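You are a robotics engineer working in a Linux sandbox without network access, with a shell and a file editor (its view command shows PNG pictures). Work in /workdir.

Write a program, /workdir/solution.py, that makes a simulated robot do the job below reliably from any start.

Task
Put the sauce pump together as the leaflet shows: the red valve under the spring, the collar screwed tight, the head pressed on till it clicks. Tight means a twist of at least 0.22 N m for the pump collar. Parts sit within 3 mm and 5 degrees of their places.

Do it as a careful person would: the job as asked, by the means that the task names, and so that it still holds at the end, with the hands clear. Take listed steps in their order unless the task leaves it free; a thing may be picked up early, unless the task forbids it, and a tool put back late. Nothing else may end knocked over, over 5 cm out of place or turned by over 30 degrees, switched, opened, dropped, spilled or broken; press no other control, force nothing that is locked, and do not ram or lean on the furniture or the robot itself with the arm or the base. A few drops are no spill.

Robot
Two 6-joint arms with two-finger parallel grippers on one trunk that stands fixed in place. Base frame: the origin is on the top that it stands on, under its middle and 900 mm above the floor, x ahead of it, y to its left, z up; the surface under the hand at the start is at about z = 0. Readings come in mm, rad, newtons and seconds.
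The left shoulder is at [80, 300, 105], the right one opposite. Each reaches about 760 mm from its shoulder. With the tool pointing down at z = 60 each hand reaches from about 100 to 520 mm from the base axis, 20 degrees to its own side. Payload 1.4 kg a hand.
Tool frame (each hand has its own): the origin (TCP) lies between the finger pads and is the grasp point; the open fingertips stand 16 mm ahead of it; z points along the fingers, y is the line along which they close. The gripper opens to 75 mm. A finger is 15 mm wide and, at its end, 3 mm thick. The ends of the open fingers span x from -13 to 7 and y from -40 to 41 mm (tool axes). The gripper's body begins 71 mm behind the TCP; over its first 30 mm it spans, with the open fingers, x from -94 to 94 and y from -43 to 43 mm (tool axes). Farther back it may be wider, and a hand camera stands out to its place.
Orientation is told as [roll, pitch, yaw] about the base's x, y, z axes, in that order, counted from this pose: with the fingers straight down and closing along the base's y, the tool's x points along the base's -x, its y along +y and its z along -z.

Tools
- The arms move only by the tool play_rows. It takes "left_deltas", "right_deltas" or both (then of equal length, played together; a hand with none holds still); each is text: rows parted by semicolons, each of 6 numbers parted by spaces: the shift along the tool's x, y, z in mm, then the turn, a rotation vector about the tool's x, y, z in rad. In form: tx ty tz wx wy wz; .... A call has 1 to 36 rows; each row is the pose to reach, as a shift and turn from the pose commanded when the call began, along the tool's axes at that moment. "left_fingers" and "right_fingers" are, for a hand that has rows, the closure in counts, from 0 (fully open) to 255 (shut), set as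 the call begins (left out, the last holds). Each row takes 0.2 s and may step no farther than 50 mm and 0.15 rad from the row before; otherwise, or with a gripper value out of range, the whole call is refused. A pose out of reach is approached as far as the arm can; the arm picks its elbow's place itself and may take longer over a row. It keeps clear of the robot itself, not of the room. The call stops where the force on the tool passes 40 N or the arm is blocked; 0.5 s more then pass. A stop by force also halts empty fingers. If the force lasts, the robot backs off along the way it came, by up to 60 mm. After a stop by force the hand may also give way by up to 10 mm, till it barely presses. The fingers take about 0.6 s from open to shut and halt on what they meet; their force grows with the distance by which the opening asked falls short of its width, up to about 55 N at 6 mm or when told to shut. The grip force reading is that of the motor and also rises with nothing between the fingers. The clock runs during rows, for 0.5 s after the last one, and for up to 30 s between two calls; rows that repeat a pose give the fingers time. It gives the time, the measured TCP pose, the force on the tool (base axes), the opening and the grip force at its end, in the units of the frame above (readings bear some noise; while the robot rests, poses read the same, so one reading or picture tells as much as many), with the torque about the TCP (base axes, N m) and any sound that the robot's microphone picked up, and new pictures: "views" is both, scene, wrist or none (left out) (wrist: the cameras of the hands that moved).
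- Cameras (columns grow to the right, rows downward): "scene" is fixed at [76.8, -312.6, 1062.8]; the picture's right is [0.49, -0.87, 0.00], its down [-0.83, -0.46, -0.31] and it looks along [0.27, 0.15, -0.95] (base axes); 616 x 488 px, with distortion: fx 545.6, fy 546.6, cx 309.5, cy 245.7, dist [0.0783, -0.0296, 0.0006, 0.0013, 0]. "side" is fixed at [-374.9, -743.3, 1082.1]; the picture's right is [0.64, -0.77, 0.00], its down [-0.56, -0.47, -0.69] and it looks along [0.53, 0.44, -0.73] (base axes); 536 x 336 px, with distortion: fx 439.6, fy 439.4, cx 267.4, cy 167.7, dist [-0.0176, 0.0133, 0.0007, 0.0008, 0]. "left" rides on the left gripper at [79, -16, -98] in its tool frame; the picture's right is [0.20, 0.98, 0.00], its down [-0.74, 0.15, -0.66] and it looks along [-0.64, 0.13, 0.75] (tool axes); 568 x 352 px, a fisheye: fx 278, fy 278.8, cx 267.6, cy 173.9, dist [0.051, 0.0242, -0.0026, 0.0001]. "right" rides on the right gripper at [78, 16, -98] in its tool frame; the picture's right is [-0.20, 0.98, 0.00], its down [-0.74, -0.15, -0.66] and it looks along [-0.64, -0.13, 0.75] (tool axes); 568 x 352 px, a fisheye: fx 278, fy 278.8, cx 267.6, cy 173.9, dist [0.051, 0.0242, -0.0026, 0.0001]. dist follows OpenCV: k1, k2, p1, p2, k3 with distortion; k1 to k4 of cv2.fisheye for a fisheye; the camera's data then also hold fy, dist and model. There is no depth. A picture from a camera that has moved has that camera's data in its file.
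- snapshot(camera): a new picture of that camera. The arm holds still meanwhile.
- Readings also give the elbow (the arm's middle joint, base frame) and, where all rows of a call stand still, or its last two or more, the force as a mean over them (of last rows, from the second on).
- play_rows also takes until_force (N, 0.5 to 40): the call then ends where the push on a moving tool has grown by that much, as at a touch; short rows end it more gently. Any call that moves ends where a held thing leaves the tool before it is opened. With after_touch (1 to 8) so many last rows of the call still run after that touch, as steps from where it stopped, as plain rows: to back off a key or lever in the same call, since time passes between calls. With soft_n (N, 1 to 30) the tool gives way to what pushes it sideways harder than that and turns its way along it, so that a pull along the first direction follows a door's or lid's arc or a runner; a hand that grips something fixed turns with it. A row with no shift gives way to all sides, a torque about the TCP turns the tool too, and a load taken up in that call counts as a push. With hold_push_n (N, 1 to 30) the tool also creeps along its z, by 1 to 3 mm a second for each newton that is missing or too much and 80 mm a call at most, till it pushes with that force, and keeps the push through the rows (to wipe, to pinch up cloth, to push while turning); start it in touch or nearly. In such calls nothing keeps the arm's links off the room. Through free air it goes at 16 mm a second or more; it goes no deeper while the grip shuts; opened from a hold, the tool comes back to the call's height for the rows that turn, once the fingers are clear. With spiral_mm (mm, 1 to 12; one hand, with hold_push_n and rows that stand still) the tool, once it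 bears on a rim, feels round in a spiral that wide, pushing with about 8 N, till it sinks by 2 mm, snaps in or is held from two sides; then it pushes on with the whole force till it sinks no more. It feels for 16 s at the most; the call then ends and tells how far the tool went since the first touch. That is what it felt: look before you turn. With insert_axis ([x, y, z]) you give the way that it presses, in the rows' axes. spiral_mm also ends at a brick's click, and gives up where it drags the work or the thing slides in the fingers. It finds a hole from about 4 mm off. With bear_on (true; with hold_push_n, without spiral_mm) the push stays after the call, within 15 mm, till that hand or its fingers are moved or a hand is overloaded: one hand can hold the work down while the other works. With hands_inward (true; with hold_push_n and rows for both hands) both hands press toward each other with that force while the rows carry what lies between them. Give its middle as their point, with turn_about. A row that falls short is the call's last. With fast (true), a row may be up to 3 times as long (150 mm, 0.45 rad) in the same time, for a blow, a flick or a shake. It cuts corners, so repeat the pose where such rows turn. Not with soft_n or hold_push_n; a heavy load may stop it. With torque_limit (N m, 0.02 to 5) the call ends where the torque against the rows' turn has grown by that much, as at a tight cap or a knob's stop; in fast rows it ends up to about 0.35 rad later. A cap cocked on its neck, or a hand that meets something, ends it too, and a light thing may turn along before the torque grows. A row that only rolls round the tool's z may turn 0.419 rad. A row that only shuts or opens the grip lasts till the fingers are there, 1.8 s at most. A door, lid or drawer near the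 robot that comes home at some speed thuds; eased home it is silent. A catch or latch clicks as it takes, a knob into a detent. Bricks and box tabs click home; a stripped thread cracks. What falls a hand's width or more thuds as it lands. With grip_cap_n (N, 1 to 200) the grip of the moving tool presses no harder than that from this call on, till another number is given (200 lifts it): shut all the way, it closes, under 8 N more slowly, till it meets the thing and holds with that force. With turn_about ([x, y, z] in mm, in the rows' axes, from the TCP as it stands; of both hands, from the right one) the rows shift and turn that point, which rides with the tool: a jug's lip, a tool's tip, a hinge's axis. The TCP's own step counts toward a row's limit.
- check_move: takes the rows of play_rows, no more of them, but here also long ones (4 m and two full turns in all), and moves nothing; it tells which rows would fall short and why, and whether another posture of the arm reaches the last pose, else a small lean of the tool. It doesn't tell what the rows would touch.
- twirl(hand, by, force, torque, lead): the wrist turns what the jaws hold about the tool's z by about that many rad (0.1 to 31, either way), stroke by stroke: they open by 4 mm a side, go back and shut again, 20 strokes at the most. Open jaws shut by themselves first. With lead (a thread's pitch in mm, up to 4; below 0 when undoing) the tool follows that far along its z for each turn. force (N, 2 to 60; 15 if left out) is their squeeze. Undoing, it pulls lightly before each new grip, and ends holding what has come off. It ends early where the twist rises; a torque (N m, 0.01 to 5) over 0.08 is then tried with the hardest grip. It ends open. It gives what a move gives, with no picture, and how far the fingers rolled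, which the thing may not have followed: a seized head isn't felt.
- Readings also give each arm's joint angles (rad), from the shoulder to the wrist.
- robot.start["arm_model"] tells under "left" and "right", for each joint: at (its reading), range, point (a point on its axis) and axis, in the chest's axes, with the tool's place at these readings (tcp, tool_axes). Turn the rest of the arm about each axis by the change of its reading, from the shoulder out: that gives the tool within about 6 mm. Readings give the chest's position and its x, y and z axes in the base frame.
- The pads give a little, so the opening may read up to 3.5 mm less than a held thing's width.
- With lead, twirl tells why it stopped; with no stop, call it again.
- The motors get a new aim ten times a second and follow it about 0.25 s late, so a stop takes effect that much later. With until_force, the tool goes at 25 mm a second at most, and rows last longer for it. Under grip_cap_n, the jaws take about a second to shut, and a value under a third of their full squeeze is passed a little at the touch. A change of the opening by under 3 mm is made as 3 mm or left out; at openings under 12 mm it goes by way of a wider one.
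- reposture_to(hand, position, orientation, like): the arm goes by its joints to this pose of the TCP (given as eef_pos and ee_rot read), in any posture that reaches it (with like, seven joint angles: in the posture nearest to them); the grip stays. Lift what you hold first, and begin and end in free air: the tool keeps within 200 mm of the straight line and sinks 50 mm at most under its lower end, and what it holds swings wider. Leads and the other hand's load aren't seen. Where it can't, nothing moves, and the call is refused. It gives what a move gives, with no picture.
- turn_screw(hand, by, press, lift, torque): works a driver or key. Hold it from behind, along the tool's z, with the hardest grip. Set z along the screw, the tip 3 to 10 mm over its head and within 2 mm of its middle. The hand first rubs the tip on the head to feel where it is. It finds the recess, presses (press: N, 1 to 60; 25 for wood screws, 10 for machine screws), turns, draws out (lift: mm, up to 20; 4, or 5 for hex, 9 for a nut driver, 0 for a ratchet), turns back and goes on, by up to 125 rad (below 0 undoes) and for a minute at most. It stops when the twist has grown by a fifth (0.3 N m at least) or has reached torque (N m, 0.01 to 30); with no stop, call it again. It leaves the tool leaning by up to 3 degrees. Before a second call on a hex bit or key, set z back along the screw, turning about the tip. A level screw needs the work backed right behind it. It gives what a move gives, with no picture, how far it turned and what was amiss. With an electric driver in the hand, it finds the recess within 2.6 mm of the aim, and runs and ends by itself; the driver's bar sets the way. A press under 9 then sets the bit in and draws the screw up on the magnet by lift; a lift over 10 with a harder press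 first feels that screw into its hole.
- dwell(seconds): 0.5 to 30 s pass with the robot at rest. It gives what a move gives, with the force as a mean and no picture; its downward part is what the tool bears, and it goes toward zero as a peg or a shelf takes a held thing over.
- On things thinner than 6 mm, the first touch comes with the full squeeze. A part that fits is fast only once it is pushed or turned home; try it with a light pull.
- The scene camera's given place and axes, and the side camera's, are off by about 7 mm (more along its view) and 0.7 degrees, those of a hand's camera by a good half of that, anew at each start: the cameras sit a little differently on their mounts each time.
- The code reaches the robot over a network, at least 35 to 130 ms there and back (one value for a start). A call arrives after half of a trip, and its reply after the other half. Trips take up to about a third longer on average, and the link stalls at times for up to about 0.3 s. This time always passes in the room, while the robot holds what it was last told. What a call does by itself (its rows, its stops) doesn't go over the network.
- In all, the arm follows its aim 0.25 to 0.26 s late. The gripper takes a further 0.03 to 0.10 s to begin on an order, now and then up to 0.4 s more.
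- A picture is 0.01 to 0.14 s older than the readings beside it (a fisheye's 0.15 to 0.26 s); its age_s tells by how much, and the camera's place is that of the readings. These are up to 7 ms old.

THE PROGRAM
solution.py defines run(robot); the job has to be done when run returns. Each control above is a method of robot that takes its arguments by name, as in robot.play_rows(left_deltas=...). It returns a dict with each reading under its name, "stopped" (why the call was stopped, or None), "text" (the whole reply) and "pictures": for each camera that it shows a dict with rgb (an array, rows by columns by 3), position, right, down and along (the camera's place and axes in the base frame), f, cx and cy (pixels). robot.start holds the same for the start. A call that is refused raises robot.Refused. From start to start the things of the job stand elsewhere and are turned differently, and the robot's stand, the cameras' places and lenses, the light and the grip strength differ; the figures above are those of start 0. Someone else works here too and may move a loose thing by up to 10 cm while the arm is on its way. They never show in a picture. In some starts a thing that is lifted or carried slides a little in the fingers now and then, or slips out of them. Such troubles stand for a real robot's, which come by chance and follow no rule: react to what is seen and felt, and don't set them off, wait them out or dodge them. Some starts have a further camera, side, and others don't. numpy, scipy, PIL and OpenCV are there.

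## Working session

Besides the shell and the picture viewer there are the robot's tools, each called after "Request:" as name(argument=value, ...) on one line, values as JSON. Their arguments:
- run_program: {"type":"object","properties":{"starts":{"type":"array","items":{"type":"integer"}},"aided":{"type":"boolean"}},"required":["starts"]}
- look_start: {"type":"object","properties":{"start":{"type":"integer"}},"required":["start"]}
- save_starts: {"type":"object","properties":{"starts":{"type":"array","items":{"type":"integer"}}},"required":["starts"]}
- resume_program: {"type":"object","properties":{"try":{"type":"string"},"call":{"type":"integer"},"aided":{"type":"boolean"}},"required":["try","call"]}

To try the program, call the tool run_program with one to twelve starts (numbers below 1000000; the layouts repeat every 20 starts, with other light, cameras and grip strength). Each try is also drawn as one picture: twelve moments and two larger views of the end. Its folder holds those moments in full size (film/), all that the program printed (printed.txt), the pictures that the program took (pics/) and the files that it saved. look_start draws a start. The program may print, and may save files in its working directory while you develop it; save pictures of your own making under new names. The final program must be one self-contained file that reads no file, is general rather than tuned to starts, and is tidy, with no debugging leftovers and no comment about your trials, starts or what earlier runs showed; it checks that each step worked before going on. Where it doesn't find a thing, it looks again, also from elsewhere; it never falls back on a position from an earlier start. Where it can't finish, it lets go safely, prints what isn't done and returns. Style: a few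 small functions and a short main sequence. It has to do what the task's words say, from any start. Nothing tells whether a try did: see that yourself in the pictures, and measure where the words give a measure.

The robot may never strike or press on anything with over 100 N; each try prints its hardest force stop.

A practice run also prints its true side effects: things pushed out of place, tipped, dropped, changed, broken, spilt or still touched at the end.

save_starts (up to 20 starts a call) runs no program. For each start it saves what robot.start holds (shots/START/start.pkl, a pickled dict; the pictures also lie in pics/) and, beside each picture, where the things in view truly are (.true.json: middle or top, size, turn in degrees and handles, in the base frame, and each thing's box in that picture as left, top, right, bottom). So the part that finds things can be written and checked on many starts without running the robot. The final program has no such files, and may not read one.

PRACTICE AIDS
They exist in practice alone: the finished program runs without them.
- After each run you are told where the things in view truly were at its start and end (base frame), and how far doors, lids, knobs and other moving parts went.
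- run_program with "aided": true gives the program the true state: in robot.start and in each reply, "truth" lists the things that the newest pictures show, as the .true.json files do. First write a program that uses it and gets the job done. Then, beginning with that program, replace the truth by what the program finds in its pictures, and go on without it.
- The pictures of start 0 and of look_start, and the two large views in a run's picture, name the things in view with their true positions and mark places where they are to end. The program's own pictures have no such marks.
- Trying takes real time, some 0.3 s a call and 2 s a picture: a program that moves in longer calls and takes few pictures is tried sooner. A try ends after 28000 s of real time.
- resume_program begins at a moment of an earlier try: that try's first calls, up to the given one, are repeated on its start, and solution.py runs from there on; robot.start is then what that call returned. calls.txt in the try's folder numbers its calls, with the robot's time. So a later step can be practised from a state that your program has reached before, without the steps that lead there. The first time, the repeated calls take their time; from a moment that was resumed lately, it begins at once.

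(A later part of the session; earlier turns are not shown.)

Request:
run_program(starts=[160,161,162,165,171,174,175,177,178,179], aided=true)

```text
start 160: the program ran to its end; ended at 2103 s after 1166 calls; force stops 0; side effects: none; picture: runs/046_start160/film.png
truly, at the start (base frame, mm): sauce crock middle [231.0, -177.0, 62.0], turned 142.0 degrees; crock lid middle [196.0, 52.0, 25.0], turned -110.0 degrees; pump barrel middle [390.0, -32.0, 60.0], turned -131.0 degrees; foot valve middle [451.0, 67.0, 8.0], turned -56.0 degrees; return spring middle [399.0, -411.0, 35.0], turned 125.0 degrees; pump plunger middle [360.0, -295.0, 60.0], turned -90.0 degrees; portion ring middle [378.0, -461.0, 18.0], turned -32.0 degrees; portion ring middle [328.0, -412.0, 18.0], turned -130.0 degrees; pump collar middle [408.0, -189.0, 25.0], turned 128.0 degrees; pump head middle [181.0, -395.0, 24.0], turned -146.0 degrees; cup of grounds middle [320.0, 330.0, 33.0], turned -90.0 degrees; roasted bean jar middle [360.0, 200.0, 50.0], turned -90.0 degrees; print key middle [543.0, -310.0, 79.0], slid to -0.0 (shut 0.0, open 3.0); label printer middle [560.0, -270.0, 51.0], turned -90.0 degrees; pump drying board middle [285.0, -170.0, 14.0], turned -90.0 degrees; label printer cover middle [611.0, -270.0, 91.0], turned to -0.0 degrees (shut 0.0, open 95.0)
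truly, at the end (base frame, mm): sauce crock middle [236.0, -180.0, 62.0], turned 142.0 degrees; crock lid middle [237.0, -180.0, 119.0], turned 142.0 degrees; pump barrel middle [237.0, -180.0, 94.0], turned 175.0 degrees; foot valve middle [237.0, -180.0, 60.0], turned -122.0 degrees; return spring middle [238.0, -179.0, 91.0], turned 32.0 degrees; pump plunger middle [238.0, -180.0, 161.0], turned -149.0 degrees; portion ring middle [238.0, -180.0, 164.0], turned -70.0 degrees; portion ring middle [238.0, -180.0, 152.0], turned -64.0 degrees; pump collar middle [237.0, -180.0, 133.0], turned 30.0 degrees; pump head middle [310.0, 79.0, 24.0], turned 150.0 degrees; roasted bean jar middle [360.0, 200.0, 50.0], turned -90.0 degrees; cup of grounds middle [320.0, 330.0, 33.0], turned -90.0 degrees; pump drying board middle [286.0, -170.0, 14.0], turned -90.0 degrees; probe thermometer middle [199.0, 293.0, 9.0], turned -100.0 degrees; sauce pump leaflet middle [563.0, 101.0, 133.0], turned -95.0 degrees; sample pouch middle [270.0, -680.0, 6.0]
truly, parts that move: print key slides from 0 (shut) to 3 (open) mm: -0 at the start, -0 to -0 on the way, -0 at the end; label printer cover turns from 0 (shut) to 95 (open) degrees: -0 at the start, -0 to -0 on the way, -0 at the end; grinder crank turns from 0 (shut) to 360 (open) degrees: -0 at the start, -0 to -0 on the way, -0 at the end; sealer jaw turns from -24 (shut) to 0 (open) degrees: -24 at the start, -24 to -24 on the way, -24 at the end; sealer timer dial turns from 0 (shut) to 100 (open) degrees: 0 at the start, 0 to 0 on the way, 0 at the end
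Looking again, as the plunger is not where it was.
Looking again, as a place is out of the left arm's reach.
Looking again, as something is in the fingers' way.
OOPS ['g_work 225 bring', 'g_work 51 take', 'g_work 33 approach', 'f_job 49 look', 'a_core 463 look'] KeyboardInterrupt: out of time

start 161: the program ran to its end; ended at 1881 s after 983 calls; force stops 0; side effects: none; picture: runs/046_start161/film.png
truly, at the start (base frame, mm): sauce crock middle [310.0, -70.0, 62.0], turned -90.0 degrees; crock lid middle [277.0, 113.0, 25.0], turned -86.0 degrees; pump barrel middle [453.0, 190.0, 60.0], turned 104.0 degrees; foot valve middle [323.0, 203.0, 20.0], turned 2.0 degrees; return spring middle [409.0, -47.0, 35.0], turned 174.0 degrees; pump plunger middle [410.0, -195.0, 60.0], turned -90.0 degrees; portion ring middle [213.0, -163.0, 18.0], turned 48.0 degrees; portion ring middle [327.0, -393.0, 12.0], turned -178.0 degrees; pump collar middle [295.0, -227.0, 25.0], turned 14.0 degrees; pump head middle [445.0, -368.0, 24.0], turned 44.0 degrees; roasted bean jar middle [410.0, 300.0, 50.0], turned -90.0 degrees; cup of grounds middle [370.0, 430.0, 33.0], turned -90.0 degrees; print key middle [593.0, -210.0, 79.0], slid to -0.0 (shut 0.0, open 3.0); probe thermometer middle [249.0, 393.0, 9.0], turned -100.0 degrees; sauce pump leaflet middle [603.0, 157.0, 133.0], turned -87.0 degrees; pump drying board middle [335.0, -70.0, 14.0], turned -90.0 degrees
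truly, at the end (base frame, mm): sauce crock middle [312.0, -70.0, 62.0], turned -90.0 degrees; crock lid middle [313.0, -69.0, 119.0], turned -90.0 degrees; pump barrel middle [313.0, -69.0, 94.0], turned 14.0 degrees; portion ring middle [313.0, -69.0, 152.0], turned -31.0 degrees; portion ring middle [313.0, -69.0, 164.0], turned -105.0 degrees; pump collar middle [313.0, -69.0, 133.0], turned -30.0 degrees; pump head middle [289.0, -69.0, 211.0], turned -90.0 degrees; teal t-shirt middle [98.0, 684.0, 32.0], its own corners (two of the hem, then the upper outer ends) [[19.0, 679.0, 1.0], [91.0, 689.0, 1.0], [148.0, 586.0, 1.0], [43.0, 761.0, 1.0]], the middle of its top edge [182.0, 662.0, 5.0], 20% lying open; bench brush middle [250.0, 620.0, 7.0], turned -82.0 degrees; probe thermometer middle [249.0, 393.0, 9.0], turned -100.0 degrees; sample pouch middle [320.0, -580.0, 6.0]; sample pouch middle [320.0, -695.0, 6.0]; cup of grounds middle [370.0, 430.0, 33.0], turned -90.0 degrees; new lot bean jar middle [420.0, 680.0, 50.0], turned -90.0 degrees
truly, parts that move: print key slides from 0 (shut) to 3 (open) mm: -0 at the start, -0 to -0 on the way, -0 at the end; label printer cover turns from 0 (shut) to 95 (open) degrees: -0 at the start, -0 to -0 on the way, -0 at the end; sealer jaw turns from -24 (shut) to 0 (open) degrees: -24 at the start, -24 to -24 on the way, -24 at the end; grinder crank turns from 0 (shut) to 360 (open) degrees: -0 at the start, -0 to -0 on the way, -0 at the end; sealer timer dial turns from 0 (shut) to 100 (open) degrees: 0 at the start, 0 to 0 on the way, 0 at the end
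Looking again, as the collar is not where it was.
Looking again, as the collar is not where it was.
Looking again, as the collar is not where it was.
Looking again, as the collar is not where it was.

start 162: the program ran to its end; ended at 1848 s after 983 calls; force stops 0; side effects: none; picture: runs/046_start162/film.png
truly, at the start (base frame, mm): sauce crock middle [236.0, 4.0, 62.0], turned -17.0 degrees; crock lid middle [217.0, 285.0, 25.0], turned -119.0 degrees; pump barrel middle [343.0, 290.0, 60.0], turned 28.0 degrees; foot valve middle [413.0, 249.0, 20.0], turned 77.0 degrees; return spring middle [433.0, -102.0, 35.0], turned -26.0 degrees; pump plunger middle [387.0, -110.0, 60.0], turned -90.0 degrees; portion ring middle [344.0, -66.0, 18.0], turned 148.0 degrees; portion ring middle [456.0, 117.0, 12.0], turned -89.0 degrees; pump collar middle [223.0, -131.0, 25.0], turned 99.0 degrees; pump head middle [415.0, -4.0, 24.0], turned -142.0 degrees; roasted bean jar middle [410.0, 400.0, 50.0], turned -90.0 degrees; sauce pump leaflet middle [605.0, 282.0, 133.0], turned -87.0 degrees; sample pouch middle [320.0, -480.0, 6.0]; cup of grounds middle [370.0, 530.0, 33.0], turned -90.0 degrees; sealer jaw middle [640.0, -401.0, 160.0], turned to -24.0 degrees (shut -24.0, open 0.0); print key middle [593.0, -110.0, 79.0], slid to -0.0 (shut 0.0, open 3.0)
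truly, at the end (base frame, mm): sauce crock middle [236.0, 4.0, 62.0], turned -17.0 degrees; crock lid middle [236.0, 4.0, 119.0], turned 164.0 degrees; pump barrel middle [237.0, 4.0, 94.0], turned -55.0 degrees; foot valve middle [237.0, 4.0, 60.0], turned 74.0 degrees; return spring middle [237.0, 4.0, 91.0], turned -141.0 degrees; pump plunger middle [237.0, 4.0, 161.0], turned -136.0 degrees; portion ring middle [237.0, 4.0, 152.0], turned 133.0 degrees; portion ring middle [237.0, 4.0, 164.0], turned -4.0 degrees; pump collar middle [236.0, 4.0, 133.0], turned 10.0 degrees; pump head middle [227.0, -18.0, 212.0], turned -24.0 degrees; teal t-shirt middle [98.0, 784.0, 32.0], its own corners (two of the hem, then the upper outer ends) [[19.0, 779.0, 1.0], [91.0, 789.0, 1.0], [148.0, 686.0, 1.0], [43.0, 861.0, 1.0]], the middle of its top edge [182.0, 762.0, 5.0], 20% lying open; probe thermometer middle [249.0, 493.0, 9.0], turned -100.0 degrees; bench brush middle [250.0, 720.0, 7.0], turned -82.0 degrees; sample pouch middle [320.0, -595.0, 6.0]; sample pouch middle [320.0, -480.0, 6.0]; cup of grounds middle [370.0, 530.0, 33.0], turned -90.0 degrees
truly, parts that move: sealer jaw turns from -24 (shut) to 0 (open) degrees: -24 at the start, -24 to -24 on the way, -24 at the end; print key slides from 0 (shut) to 3 (open) mm: -0 at the start, -0 to -0 on the way, -0 at the end; sealer timer dial turns from 0 (shut) to 100 (open) degrees: 0 at the start, 0 to 0 on the way, 0 at the end; label printer cover turns from 0 (shut) to 95 (open) degrees: -0 at the start, -0 to -0 on the way, -0 at the end; grinder crank turns from 0 (shut) to 360 (open) degrees: -0 at the start, -0 to -0 on the way, -0 at the end
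Looking again, as the valve is not where it was.

start 165: the program ran to its end; ended at 2101 s after 1047 calls; force stops 0; side effects: pump collar is still touched; picture: runs/046_start165/film.png
truly, at the start (base frame, mm): sauce crock middle [351.0, -259.0, 62.0], turned 98.0 degrees; crock lid middle [260.0, -6.0, 25.0], turned 177.0 degrees; pump barrel middle [421.0, 13.0, 60.0], turned 70.0 degrees; foot valve middle [404.0, -157.0, 20.0], turned 112.0 degrees; return spring middle [387.0, -417.0, 35.0], turned 109.0 degrees; pump plunger middle [406.0, -350.0, 60.0], turned -92.0 degrees; portion ring middle [202.0, -389.0, 18.0], turned -78.0 degrees; portion ring middle [407.0, -522.0, 18.0], turned 159.0 degrees; pump collar middle [229.0, -332.0, 25.0], turned -103.0 degrees; pump head middle [469.0, -348.0, 22.0], turned -24.0 degrees; roasted bean jar middle [410.0, 150.0, 50.0], turned -90.0 degrees; cup of grounds middle [370.0, 280.0, 33.0], turned -90.0 degrees; probe thermometer middle [249.0, 243.0, 9.0], turned -100.0 degrees; sample pouch middle [320.0, -730.0, 6.0]; grinder crank middle [570.0, 451.0, 159.0], turned to -0.0 degrees (shut 0.0, open 360.0); bench brush middle [250.0, 470.0, 7.0], turned -82.0 degrees
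truly, at the end (base frame, mm): sauce crock middle [354.0, -260.0, 62.0], turned 98.0 degrees; crock lid middle [355.0, -260.0, 119.0], turned -172.0 degrees; pump barrel middle [355.0, -260.0, 95.0], turned 9.0 degrees; foot valve middle [356.0, -260.0, 61.0], turned 76.0 degrees; return spring middle [356.0, -260.0, 92.0], turned 34.0 degrees; pump plunger middle [355.0, -260.0, 163.0], turned -137.0 degrees; portion ring middle [203.0, -390.0, 18.0], turned -78.0 degrees; portion ring middle [409.0, -523.0, 18.0], turned 159.0 degrees; pump collar middle [355.0, -260.0, 136.0], turned -70.0 degrees; pump head middle [471.0, -348.0, 22.0], turned -23.0 degrees; pump drying board middle [336.0, -223.0, 14.0], turned -92.0 degrees; teal t-shirt middle [98.0, 534.0, 32.0], its own corners (two of the hem, then the upper outer ends) [[19.0, 529.0, 1.0], [91.0, 539.0, 1.0], [148.0, 436.0, 1.0], [43.0, 611.0, 1.0]], the middle of its top edge [182.0, 512.0, 5.0], 20% lying open; print key middle [593.0, -360.0, 79.0], slid to -0.0 (shut 0.0, open 3.0); bench brush middle [250.0, 470.0, 7.0], turned -82.0 degrees; label printer middle [610.0, -320.0, 51.0], turned -90.0 degrees; label printer cover middle [661.0, -320.0, 91.0], turned to -0.0 degrees (shut 0.0, open 95.0)
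truly, parts that move: grinder crank turns from 0 (shut) to 360 (open) degrees: -0 at the start, -0 to -0 on the way, -0 at the end; print key slides from 0 (shut) to 3 (open) mm: -0 at the start, -0 to -0 on the way, -0 at the end; label printer cover turns from 0 (shut) to 95 (open) degrees: -0 at the start, -0 to -0 on the way, -0 at the end; sealer jaw turns from -24 (shut) to 0 (open) degrees: -24 at the start, -24 to -24 on the way, -24 at the end
Looking again, as the lid is not where it was.
Looking again, as the valve is not where it was.
Looking again, as play_rows was refused: row 14 steps farther than a row can; nothing moved.
Looking again, as the fingers did not close on the part as they should.
OOPS ['g_work 342 advance', 'g_work 307 screw_tight', 'g_work 283 turn_stroke', 'a_core 300 play', 'a_core 443 call'] KeyboardInterrupt: out of time

start 171: the program ran to its end; ended at 2102 s after 849 calls; force stops 0; side effects: none; picture: runs/046_start171/film.png
truly, at the start (base frame, mm): sauce crock middle [346.0, -62.0, 62.0], turned 120.0 degrees; crock lid middle [243.0, 191.0, 25.0], turned 27.0 degrees; pump barrel middle [460.0, -163.0, 60.0], turned 46.0 degrees; foot valve middle [452.0, 209.0, 20.0], turned -154.0 degrees; return spring middle [361.0, -428.0, 9.0], turned -4.0 degrees; pump plunger middle [410.0, -195.0, 60.0], turned -90.0 degrees; portion ring middle [287.0, -257.0, 18.0], turned 53.0 degrees; portion ring middle [293.0, -334.0, 18.0], turned -134.0 degrees; pump collar middle [277.0, -175.0, 25.0], turned 89.0 degrees; pump head middle [197.0, -284.0, 24.0], turned -74.0 degrees; roasted bean jar middle [410.0, 301.0, 50.0], turned -89.0 degrees; cup of grounds middle [370.0, 430.0, 33.0], turned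 -90.0 degrees; print key middle [593.0, -210.0, 79.0], slid to -0.0 (shut 0.0, open 3.0); probe thermometer middle [249.0, 393.0, 9.0], turned -100.0 degrees; sauce pump leaflet middle [626.0, 185.0, 133.0], turned -83.0 degrees; pump drying board middle [335.0, -70.0, 14.0], turned -90.0 degrees
truly, at the end (base frame, mm): sauce crock middle [346.0, -62.0, 62.0], turned 120.0 degrees; crock lid middle [346.0, -63.0, 119.0], turned -60.0 degrees; pump barrel middle [345.0, -160.0, 28.0], turned 139.0 degrees; foot valve middle [349.0, -71.0, 30.0], turned 114.0 degrees; return spring middle [332.0, -41.0, 31.0], turned 21.0 degrees; pump plunger middle [349.0, -71.0, 86.0], turned -73.0 degrees; portion ring middle [287.0, -257.0, 18.0], turned 53.0 degrees; portion ring middle [293.0, -334.0, 18.0], turned -134.0 degrees; pump collar middle [277.0, -175.0, 25.0], turned 89.0 degrees; pump head middle [197.0, -284.0, 24.0], turned -74.0 degrees; pump drying board middle [335.0, -70.0, 14.0], turned -90.0 degrees; teal t-shirt middle [98.0, 684.0, 32.0], its own corners (two of the hem, then the upper outer ends) [[19.0, 679.0, 1.0], [91.0, 689.0, 1.0], [148.0, 586.0, 1.0], [43.0, 761.0, 1.0]], the middle of its top edge [182.0, 662.0, 5.0], 20% lying open; bench brush middle [250.0, 620.0, 7.0], turned -82.0 degrees; probe thermometer middle [249.0, 393.0, 9.0], turned -100.0 degrees; cup of grounds middle [370.0, 430.0, 33.0], turned -90.0 degrees; print key middle [593.0, -210.0, 79.0], slid to -0.0 (shut 0.0, open 3.0)
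truly, parts that move: print key slides from 0 (shut) to 3 (open) mm: -0 at the start, -0 to -0 on the way, -0 at the end; label printer cover turns from 0 (shut) to 95 (open) degrees: -0 at the start, -0 to -0 on the way, -0 at the end; grinder crank turns from 0 (shut) to 360 (open) degrees: -0 at the start, -0 to -0 on the way, -0 at the end; sealer jaw turns from -24 (shut) to 0 (open) degrees: -24 at the start, -24 to -24 on the way, -24 at the end; sealer timer dial turns from 0 (shut) to 100 (open) degrees: 0 at the start, 0 to 0 on the way, 0 at the end
Looking again, as the barrel slipped out of the fingers.
Looking again, as the spring slipped out of the fingers.
Looking again, as the plunger is not to be seen on the pump.
Looking again, as the plunger is nowhere to be seen.
OOPS ['f_job 183 survey_again', 'f_job 131 locate', 'f_job 85 look_round', 'f_job 49 look', 'a_core 463 look'] KeyboardInterrupt: out of time

start 174: the program ran to its end; ended at 1854 s after 1034 calls; force stops 0; side effects: none; picture: runs/046_start174/film.png
truly, at the start (base frame, mm): sauce crock middle [336.0, -98.0, 62.0], turned -175.0 degrees; crock lid middle [229.0, 88.0, 25.0], turned 97.0 degrees; pump barrel middle [400.0, 122.0, 60.0], turned -46.0 degrees; foot valve middle [452.0, -203.0, 20.0], turned 51.0 degrees; return spring middle [472.0, -300.0, 35.0], turned -64.0 degrees; pump plunger middle [421.0, -253.0, 60.0], turned -90.0 degrees; portion ring middle [198.0, -353.0, 12.0], turned -97.0 degrees; portion ring middle [455.0, -405.0, 18.0], turned -165.0 degrees; pump collar middle [341.0, -223.0, 25.0], turned 77.0 degrees; pump head middle [372.0, -367.0, 24.0], turned 128.0 degrees; roasted bean jar middle [410.0, 250.0, 50.0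], turned -90.0 degrees; cup of grounds middle [370.0, 380.0, 33.0], turned -90.0 degrees; print key middle [593.0, -260.0, 79.0], slid to -0.0 (shut 0.0, open 3.0); probe thermometer middle [249.0, 343.0, 9.0], turned -100.0 degrees; pump drying board middle [346.0, -128.0, 14.0], turned -90.0 degrees; label printer middle [610.0, -220.0, 51.0], turned -90.0 degrees
truly, at the end (base frame, mm): sauce crock middle [339.0, -97.0, 62.0], turned -176.0 degrees; crock lid middle [339.0, -96.0, 119.0], turned 94.0 degrees; pump barrel middle [339.0, -96.0, 94.0], turned -89.0 degrees; foot valve middle [339.0, -96.0, 60.0], turned -34.0 degrees; return spring middle [340.0, -96.0, 91.0], turned -137.0 degrees; pump plunger middle [339.0, -96.0, 161.0], turned -134.0 degrees; portion ring middle [338.0, -96.0, 164.0], turned 20.0 degrees; portion ring middle [338.0, -96.0, 152.0], turned -69.0 degrees; pump collar middle [339.0, -96.0, 133.0], turned 43.0 degrees; pump head middle [337.0, -72.0, 213.0], turned -176.0 degrees; teal t-shirt middle [98.0, 634.0, 32.0], its own corners (two of the hem, then the upper outer ends) [[19.0, 629.0, 1.0], [91.0, 639.0, 1.0], [148.0, 536.0, 1.0], [43.0, 711.0, 1.0]], the middle of its top edge [182.0, 612.0, 5.0], 20% lying open; bench brush middle [250.0, 570.0, 7.0], turned -82.0 degrees; sample pouch middle [320.0, -630.0, 6.0]; probe thermometer middle [249.0, 343.0, 9.0], turned -100.0 degrees; sample pouch middle [320.0, -745.0, 6.0]; new lot bean jar middle [420.0, 630.0, 50.0], turned -90.0 degrees
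truly, parts that move: print key slides from 0 (shut) to 3 (open) mm: -0 at the start, -0 to -0 on the way, -0 at the end; label printer cover turns from 0 (shut) to 95 (open) degrees: -0 at the start, -0 to -0 on the way, -0 at the end; grinder crank turns from 0 (shut) to 360 (open) degrees: -0 at the start, -0 to -0 on the way, -0 at the end; sealer jaw turns from -24 (shut) to 0 (open) degrees: -24 at the start, -24 to -24 on the way, -24 at the end

start 175: the program ran to its end; ended at 2068 s after 1134 calls; force stops 0; side effects: none; picture: runs/046_start175/film.png
truly, at the start (base frame, mm): sauce crock middle [298.0, 22.0, 62.0], turned -89.0 degrees; crock lid middle [241.0, 262.0, 25.0], turned -47.0 degrees; pump barrel middle [437.0, 176.0, 60.0], turned 75.0 degrees; foot valve middle [445.0, 279.0, 20.0], turned 36.0 degrees; return spring middle [334.0, -158.0, 35.0], turned -177.0 degrees; pump plunger middle [399.0, -102.0, 60.0], turned -89.0 degrees; portion ring middle [469.0, -140.0, 12.0], turned 89.0 degrees; portion ring middle [313.0, -283.0, 18.0], turned -16.0 degrees; pump collar middle [234.0, -137.0, 25.0], turned -26.0 degrees; pump head middle [398.0, 17.0, 24.0], turned -156.0 degrees; roasted bean jar middle [410.0, 400.0, 50.0], turned -90.0 degrees; sample pouch middle [320.0, -480.0, 6.0]; sauce pump leaflet middle [640.0, 257.0, 133.0], turned -98.0 degrees; cup of grounds middle [370.0, 530.0, 33.0], turned -90.0 degrees; sealer jaw middle [640.0, -401.0, 160.0], turned to -24.0 degrees (shut -24.0, open 0.0); print key middle [593.0, -110.0, 79.0], slid to -0.0 (shut 0.0, open 3.0)
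truly, at the end (base frame, mm): sauce crock middle [300.0, 21.0, 62.0], turned -90.0 degrees; crock lid middle [300.0, 21.0, 119.0], turned 0.0 degrees; pump barrel middle [300.0, 20.0, 94.0], turned -20.0 degrees; foot valve middle [300.0, 20.0, 60.0], turned 19.0 degrees; return spring middle [301.0, 20.0, 91.0], turned 105.0 degrees; pump plunger middle [300.0, 21.0, 161.0], turned -106.0 degrees; portion ring middle [300.0, 21.0, 164.0], turned 55.0 degrees; portion ring middle [300.0, 21.0, 152.0], turned -46.0 degrees; pump collar middle [300.0, 21.0, 133.0], turned -21.0 degrees; pump head middle [276.0, 21.0, 212.0], turned -89.0 degrees; teal t-shirt middle [98.0, 784.0, 32.0], its own corners (two of the hem, then the upper outer ends) [[19.0, 779.0, 1.0], [91.0, 789.0, 1.0], [148.0, 686.0, 1.0], [43.0, 861.0, 1.0]], the middle of its top edge [182.0, 762.0, 5.0], 20% lying open; probe thermometer middle [249.0, 493.0, 9.0], turned -100.0 degrees; bench brush middle [250.0, 720.0, 7.0], turned -82.0 degrees; sample pouch middle [320.0, -595.0, 6.0]; sample pouch middle [320.0, -480.0, 6.0]; cup of grounds middle [370.0, 530.0, 33.0], turned -90.0 degrees
truly, parts that move: sealer jaw turns from -24 (shut) to 0 (open) degrees: -24 at the start, -24 to -24 on the way, -24 at the end; print key slides from 0 (shut) to 3 (open) mm: -0 at the start, -0 to -0 on the way, -0 at the end; sealer timer dial turns from 0 (shut) to 100 (open) degrees: 0 at the start, 0 to 0 on the way, 0 at the end; label printer cover turns from 0 (shut) to 95 (open) degrees: -0 at the start, -0 to -0 on the way, -0 at the end; grinder crank turns from 0 (shut) to 360 (open) degrees: -0 at the start, -0 to -0 on the way, -0 at the end
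Looking again, as no hand can press on the barrel.
Looking again, as no hand can press on the barrel.
Looking again, as the barrel slipped out of the fingers.

start 177: the program ran to its end; ended at 2102 s after 956 calls; force stops 0; side effects: none; picture: runs/046_start177/film.png
truly, at the start (base frame, mm): sauce crock middle [241.0, 35.0, 62.0], turned -68.0 degrees; crock lid middle [198.0, 260.0, 24.0], turned 80.0 degrees; pump barrel middle [455.0, 163.0, 60.0], turned 38.0 degrees; foot valve middle [491.0, 87.0, 8.0], turned -34.0 degrees; return spring middle [240.0, -64.0, 35.0], turned -144.0 degrees; pump plunger middle [410.0, -95.0, 60.0], turned -90.0 degrees; portion ring middle [422.0, 47.0, 18.0], turned 178.0 degrees; portion ring middle [355.0, -34.0, 18.0], turned -73.0 degrees; pump collar middle [258.0, -156.0, 25.0], turned -178.0 degrees; pump head middle [346.0, -251.0, 24.0], turned 74.0 degrees; roasted bean jar middle [410.0, 400.0, 50.0], turned -90.0 degrees; sauce pump leaflet middle [608.0, 290.0, 133.0], turned -90.0 degrees; sample pouch middle [320.0, -480.0, 6.0]; cup of grounds middle [370.0, 530.0, 33.0], turned -90.0 degrees; sealer jaw middle [640.0, -401.0, 160.0], turned to -24.0 degrees (shut -24.0, open 0.0); print key middle [593.0, -110.0, 79.0], slid to -0.0 (shut 0.0, open 3.0)
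truly, at the end (base frame, mm): sauce crock middle [238.0, 34.0, 62.0], turned -64.0 degrees; crock lid middle [238.0, 35.0, 119.0], turned 116.0 degrees; pump barrel middle [238.0, 34.0, 94.0], turned -11.0 degrees; foot valve middle [239.0, 34.0, 60.0], turned -116.0 degrees; return spring middle [239.0, 34.0, 91.0], turned 20.0 degrees; pump plunger middle [238.0, 35.0, 162.0], turned -125.0 degrees; portion ring middle [422.0, 46.0, 18.0], turned 178.0 degrees; portion ring middle [355.0, -35.0, 18.0], turned -73.0 degrees; pump collar middle [238.0, 35.0, 134.0], turned 19.0 degrees; pump head middle [347.0, -252.0, 24.0], turned 74.0 degrees; pump drying board middle [335.0, 29.0, 14.0], turned -90.0 degrees; sample pouch middle [320.0, -595.0, 6.0]; sample pouch middle [320.0, -480.0, 6.0]; print key middle [593.0, -110.0, 79.0], slid to -0.0 (shut 0.0, open 3.0); roasted bean jar middle [410.0, 400.0, 50.0], turned -90.0 degrees; label printer middle [610.0, -70.0, 51.0], turned -90.0 degrees
truly, parts that move: sealer jaw turns from -24 (shut) to 0 (open) degrees: -24 at the start, -24 to -24 on the way, -24 at the end; print key slides from 0 (shut) to 3 (open) mm: -0 at the start, -0 to -0 on the way, -0 at the end; sealer timer dial turns from 0 (shut) to 100 (open) degrees: 0 at the start, 0 to 0 on the way, 0 at the end; label printer cover turns from 0 (shut) to 95 (open) degrees: -0 at the start, -0 to -0 on the way, -0 at the end; grinder crank turns from 0 (shut) to 360 (open) degrees: -0 at the start, -0 to -0 on the way, -0 at the end
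Looking again, as something is in the fingers' way.
Looking again, as something is in the fingers' way.
Looking again, as the left arm was stopped on its way.
Looking again, as the left arm was stopped on its way.
OOPS ['g_work 304 screw_tight', 'a_core 360 settle', 'a_core 339 slide', 'a_core 300 play', 'a_core 443 call'] KeyboardInterrupt: out of time

start 178: the program ran to its end; ended at 1386 s after 837 calls; force stops 0; side effects: none; picture: runs/046_start178/film.png
truly, at the start (base frame, mm): sauce crock middle [255.0, 120.0, 62.0], turned 24.0 degrees; crock lid middle [279.0, 394.0, 25.0], turned 12.0 degrees; pump barrel middle [446.0, 143.0, 60.0], turned -99.0 degrees; foot valve middle [453.0, 94.0, 20.0], turned 148.0 degrees; return spring middle [343.0, -84.0, 35.0], turned -62.0 degrees; pump plunger middle [412.0, -1.0, 60.0], turned -89.0 degrees; portion ring middle [447.0, -182.0, 18.0], turned 33.0 degrees; portion ring middle [306.0, -147.0, 18.0], turned 45.0 degrees; pump collar middle [373.0, 204.0, 25.0], turned 14.0 degrees; pump head middle [262.0, -96.0, 24.0], turned -93.0 degrees; sample pouch middle [320.0, -380.0, 6.0]; pump drying board middle [335.0, 123.0, 14.0], turned -89.0 degrees; roasted bean jar middle [410.0, 500.0, 50.0], turned -90.0 degrees; sauce pump leaflet middle [619.0, 347.0, 133.0], turned -88.0 degrees; sealer jaw middle [640.0, -301.0, 160.0], turned to -24.0 degrees (shut -24.0, open 0.0); sample pouch middle [320.0, -495.0, 6.0]
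truly, at the end (base frame, mm): sauce crock middle [257.0, 119.0, 62.0], turned 24.0 degrees; crock lid middle [256.0, 118.0, 119.0], turned -66.0 degrees; pump barrel middle [256.0, 118.0, 94.0], turned -167.0 degrees; return spring middle [256.0, 119.0, 91.0], turned -110.0 degrees; pump plunger middle [256.0, 118.0, 161.0], turned -134.0 degrees; portion ring middle [256.0, 118.0, 152.0], turned 103.0 degrees; portion ring middle [256.0, 118.0, 164.0], turned 74.0 degrees; pump collar middle [256.0, 118.0, 133.0], turned -49.0 degrees; pump head middle [266.0, 96.0, 212.0], turned 23.0 degrees; probe thermometer middle [249.0, 593.0, 9.0], turned -100.0 degrees; sample pouch middle [320.0, -495.0, 6.0]; sample pouch middle [320.0, -380.0, 6.0]; cup of grounds middle [370.0, 630.0, 33.0], turned -90.0 degrees; roasted bean jar middle [410.0, 500.0, 50.0], turned -90.0 degrees; bench brush middle [250.0, 820.0, 7.0], turned -82.0 degrees; teal t-shirt middle [98.0, 884.0, 32.0], its own corners (two of the hem, then the upper outer ends) [[19.0, 879.0, 1.0], [91.0, 889.0, 1.0], [148.0, 786.0, 1.0], [43.0, 961.0, 1.0]], the middle of its top edge [182.0, 862.0, 5.0], 20% lying open
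truly, parts that move: sealer jaw turns from -24 (shut) to 0 (open) degrees: -24 at the start, -24 to -24 on the way, -24 at the end; print key slides from 0 (shut) to 3 (open) mm: -0 at the start, -0 to -0 on the way, -0 at the end; label printer cover turns from 0 (shut) to 95 (open) degrees: -0 at the start, -0 to -0 on the way, -0 at the end; sealer timer dial turns from 0 (shut) to 100 (open) degrees: 0 at the start, 0 to 0 on the way, 0 at the end
Looking again, as something is in the fingers' way.

start 179: the program ran to its end; ended at 1254 s after 805 calls; force stops 0; side effects: none; picture: runs/046_start179/film.png
truly, at the start (base frame, mm): sauce crock middle [261.0, 34.0, 62.0], turned 159.0 degrees; crock lid middle [227.0, 350.0, 25.0], turned 97.0 degrees; pump barrel middle [408.0, -53.0, 60.0], turned 53.0 degrees; foot valve middle [346.0, 413.0, 20.0], turned 134.0 degrees; return spring middle [472.0, -138.0, 35.0], turned 82.0 degrees; pump plunger middle [426.0, 1.0, 60.0], turned -91.0 degrees; portion ring middle [449.0, 122.0, 18.0], turned -78.0 degrees; portion ring middle [461.0, 50.0, 18.0], turned 28.0 degrees; pump collar middle [329.0, 236.0, 25.0], turned 94.0 degrees; pump head middle [287.0, -92.0, 24.0], turned 74.0 degrees; sample pouch middle [320.0, -380.0, 6.0]; pump drying board middle [353.0, 127.0, 14.0], turned -91.0 degrees; roasted bean jar middle [410.0, 500.0, 50.0], turned -90.0 degrees; sauce pump leaflet middle [637.0, 325.0, 133.0], turned -91.0 degrees; sealer jaw middle [640.0, -301.0, 160.0], turned to -24.0 degrees (shut -24.0, open 0.0); sample pouch middle [320.0, -495.0, 6.0]
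truly, at the end (base frame, mm): sauce crock middle [259.0, 26.0, 62.0], turned 159.0 degrees; crock lid middle [259.0, 25.0, 119.0], turned -21.0 degrees; pump barrel middle [259.0, 25.0, 94.0], turned 33.0 degrees; foot valve middle [259.0, 25.0, 101.0], turned 40.0 degrees; return spring middle [261.0, 35.0, 158.0], turned 0.0 degrees; pump plunger middle [426.0, -1.0, 60.0], turned -91.0 degrees; portion ring middle [449.0, 120.0, 18.0], turned -78.0 degrees; portion ring middle [461.0, 48.0, 18.0], turned 28.0 degrees; pump collar middle [328.0, 234.0, 25.0], turned 94.0 degrees; pump head middle [287.0, -94.0, 24.0], turned 74.0 degrees; pump drying board middle [353.0, 125.0, 14.0], turned -91.0 degrees; print key middle [593.0, -10.0, 79.0], slid to -0.0 (shut 0.0, open 3.0); sample pouch middle [320.0, -495.0, 6.0]; sample pouch middle [320.0, -380.0, 6.0]; label printer middle [610.0, 30.0, 51.0], turned -90.0 degrees; label printer cover middle [661.0, 30.0, 91.0], turned to -0.0 degrees (shut 0.0, open 95.0)
truly, parts that move: sealer jaw turns from -24 (shut) to 0 (open) degrees: -24 at the start, -24 to -24 on the way, -24 at the end; print key slides from 0 (shut) to 3 (open) mm: -0 at the start, -0 to -0 on the way, -0 at the end; label printer cover turns from 0 (shut) to 95 (open) degrees: -0 at the start, -0 to -0 on the way, -0 at the end; sealer timer dial turns from 0 (shut) to 100 (open) degrees: 0 at the start, 0 to 0 on the way, 0 at the end; grinder crank turns from 0 (shut) to 360 (open) degrees: -0 at the start, -0 to -0 on the way, -0 at the end
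Looking again, as something is in the fingers' way.
Looking again, as the fingers did not close on the part as they should.
Looking again, as the spring is not where it was.
OOPS ['File "solution 16 run', 'g_work 388 mount', 'g_work 384 persist'] dev.Trouble: the spring would not go into its place
```

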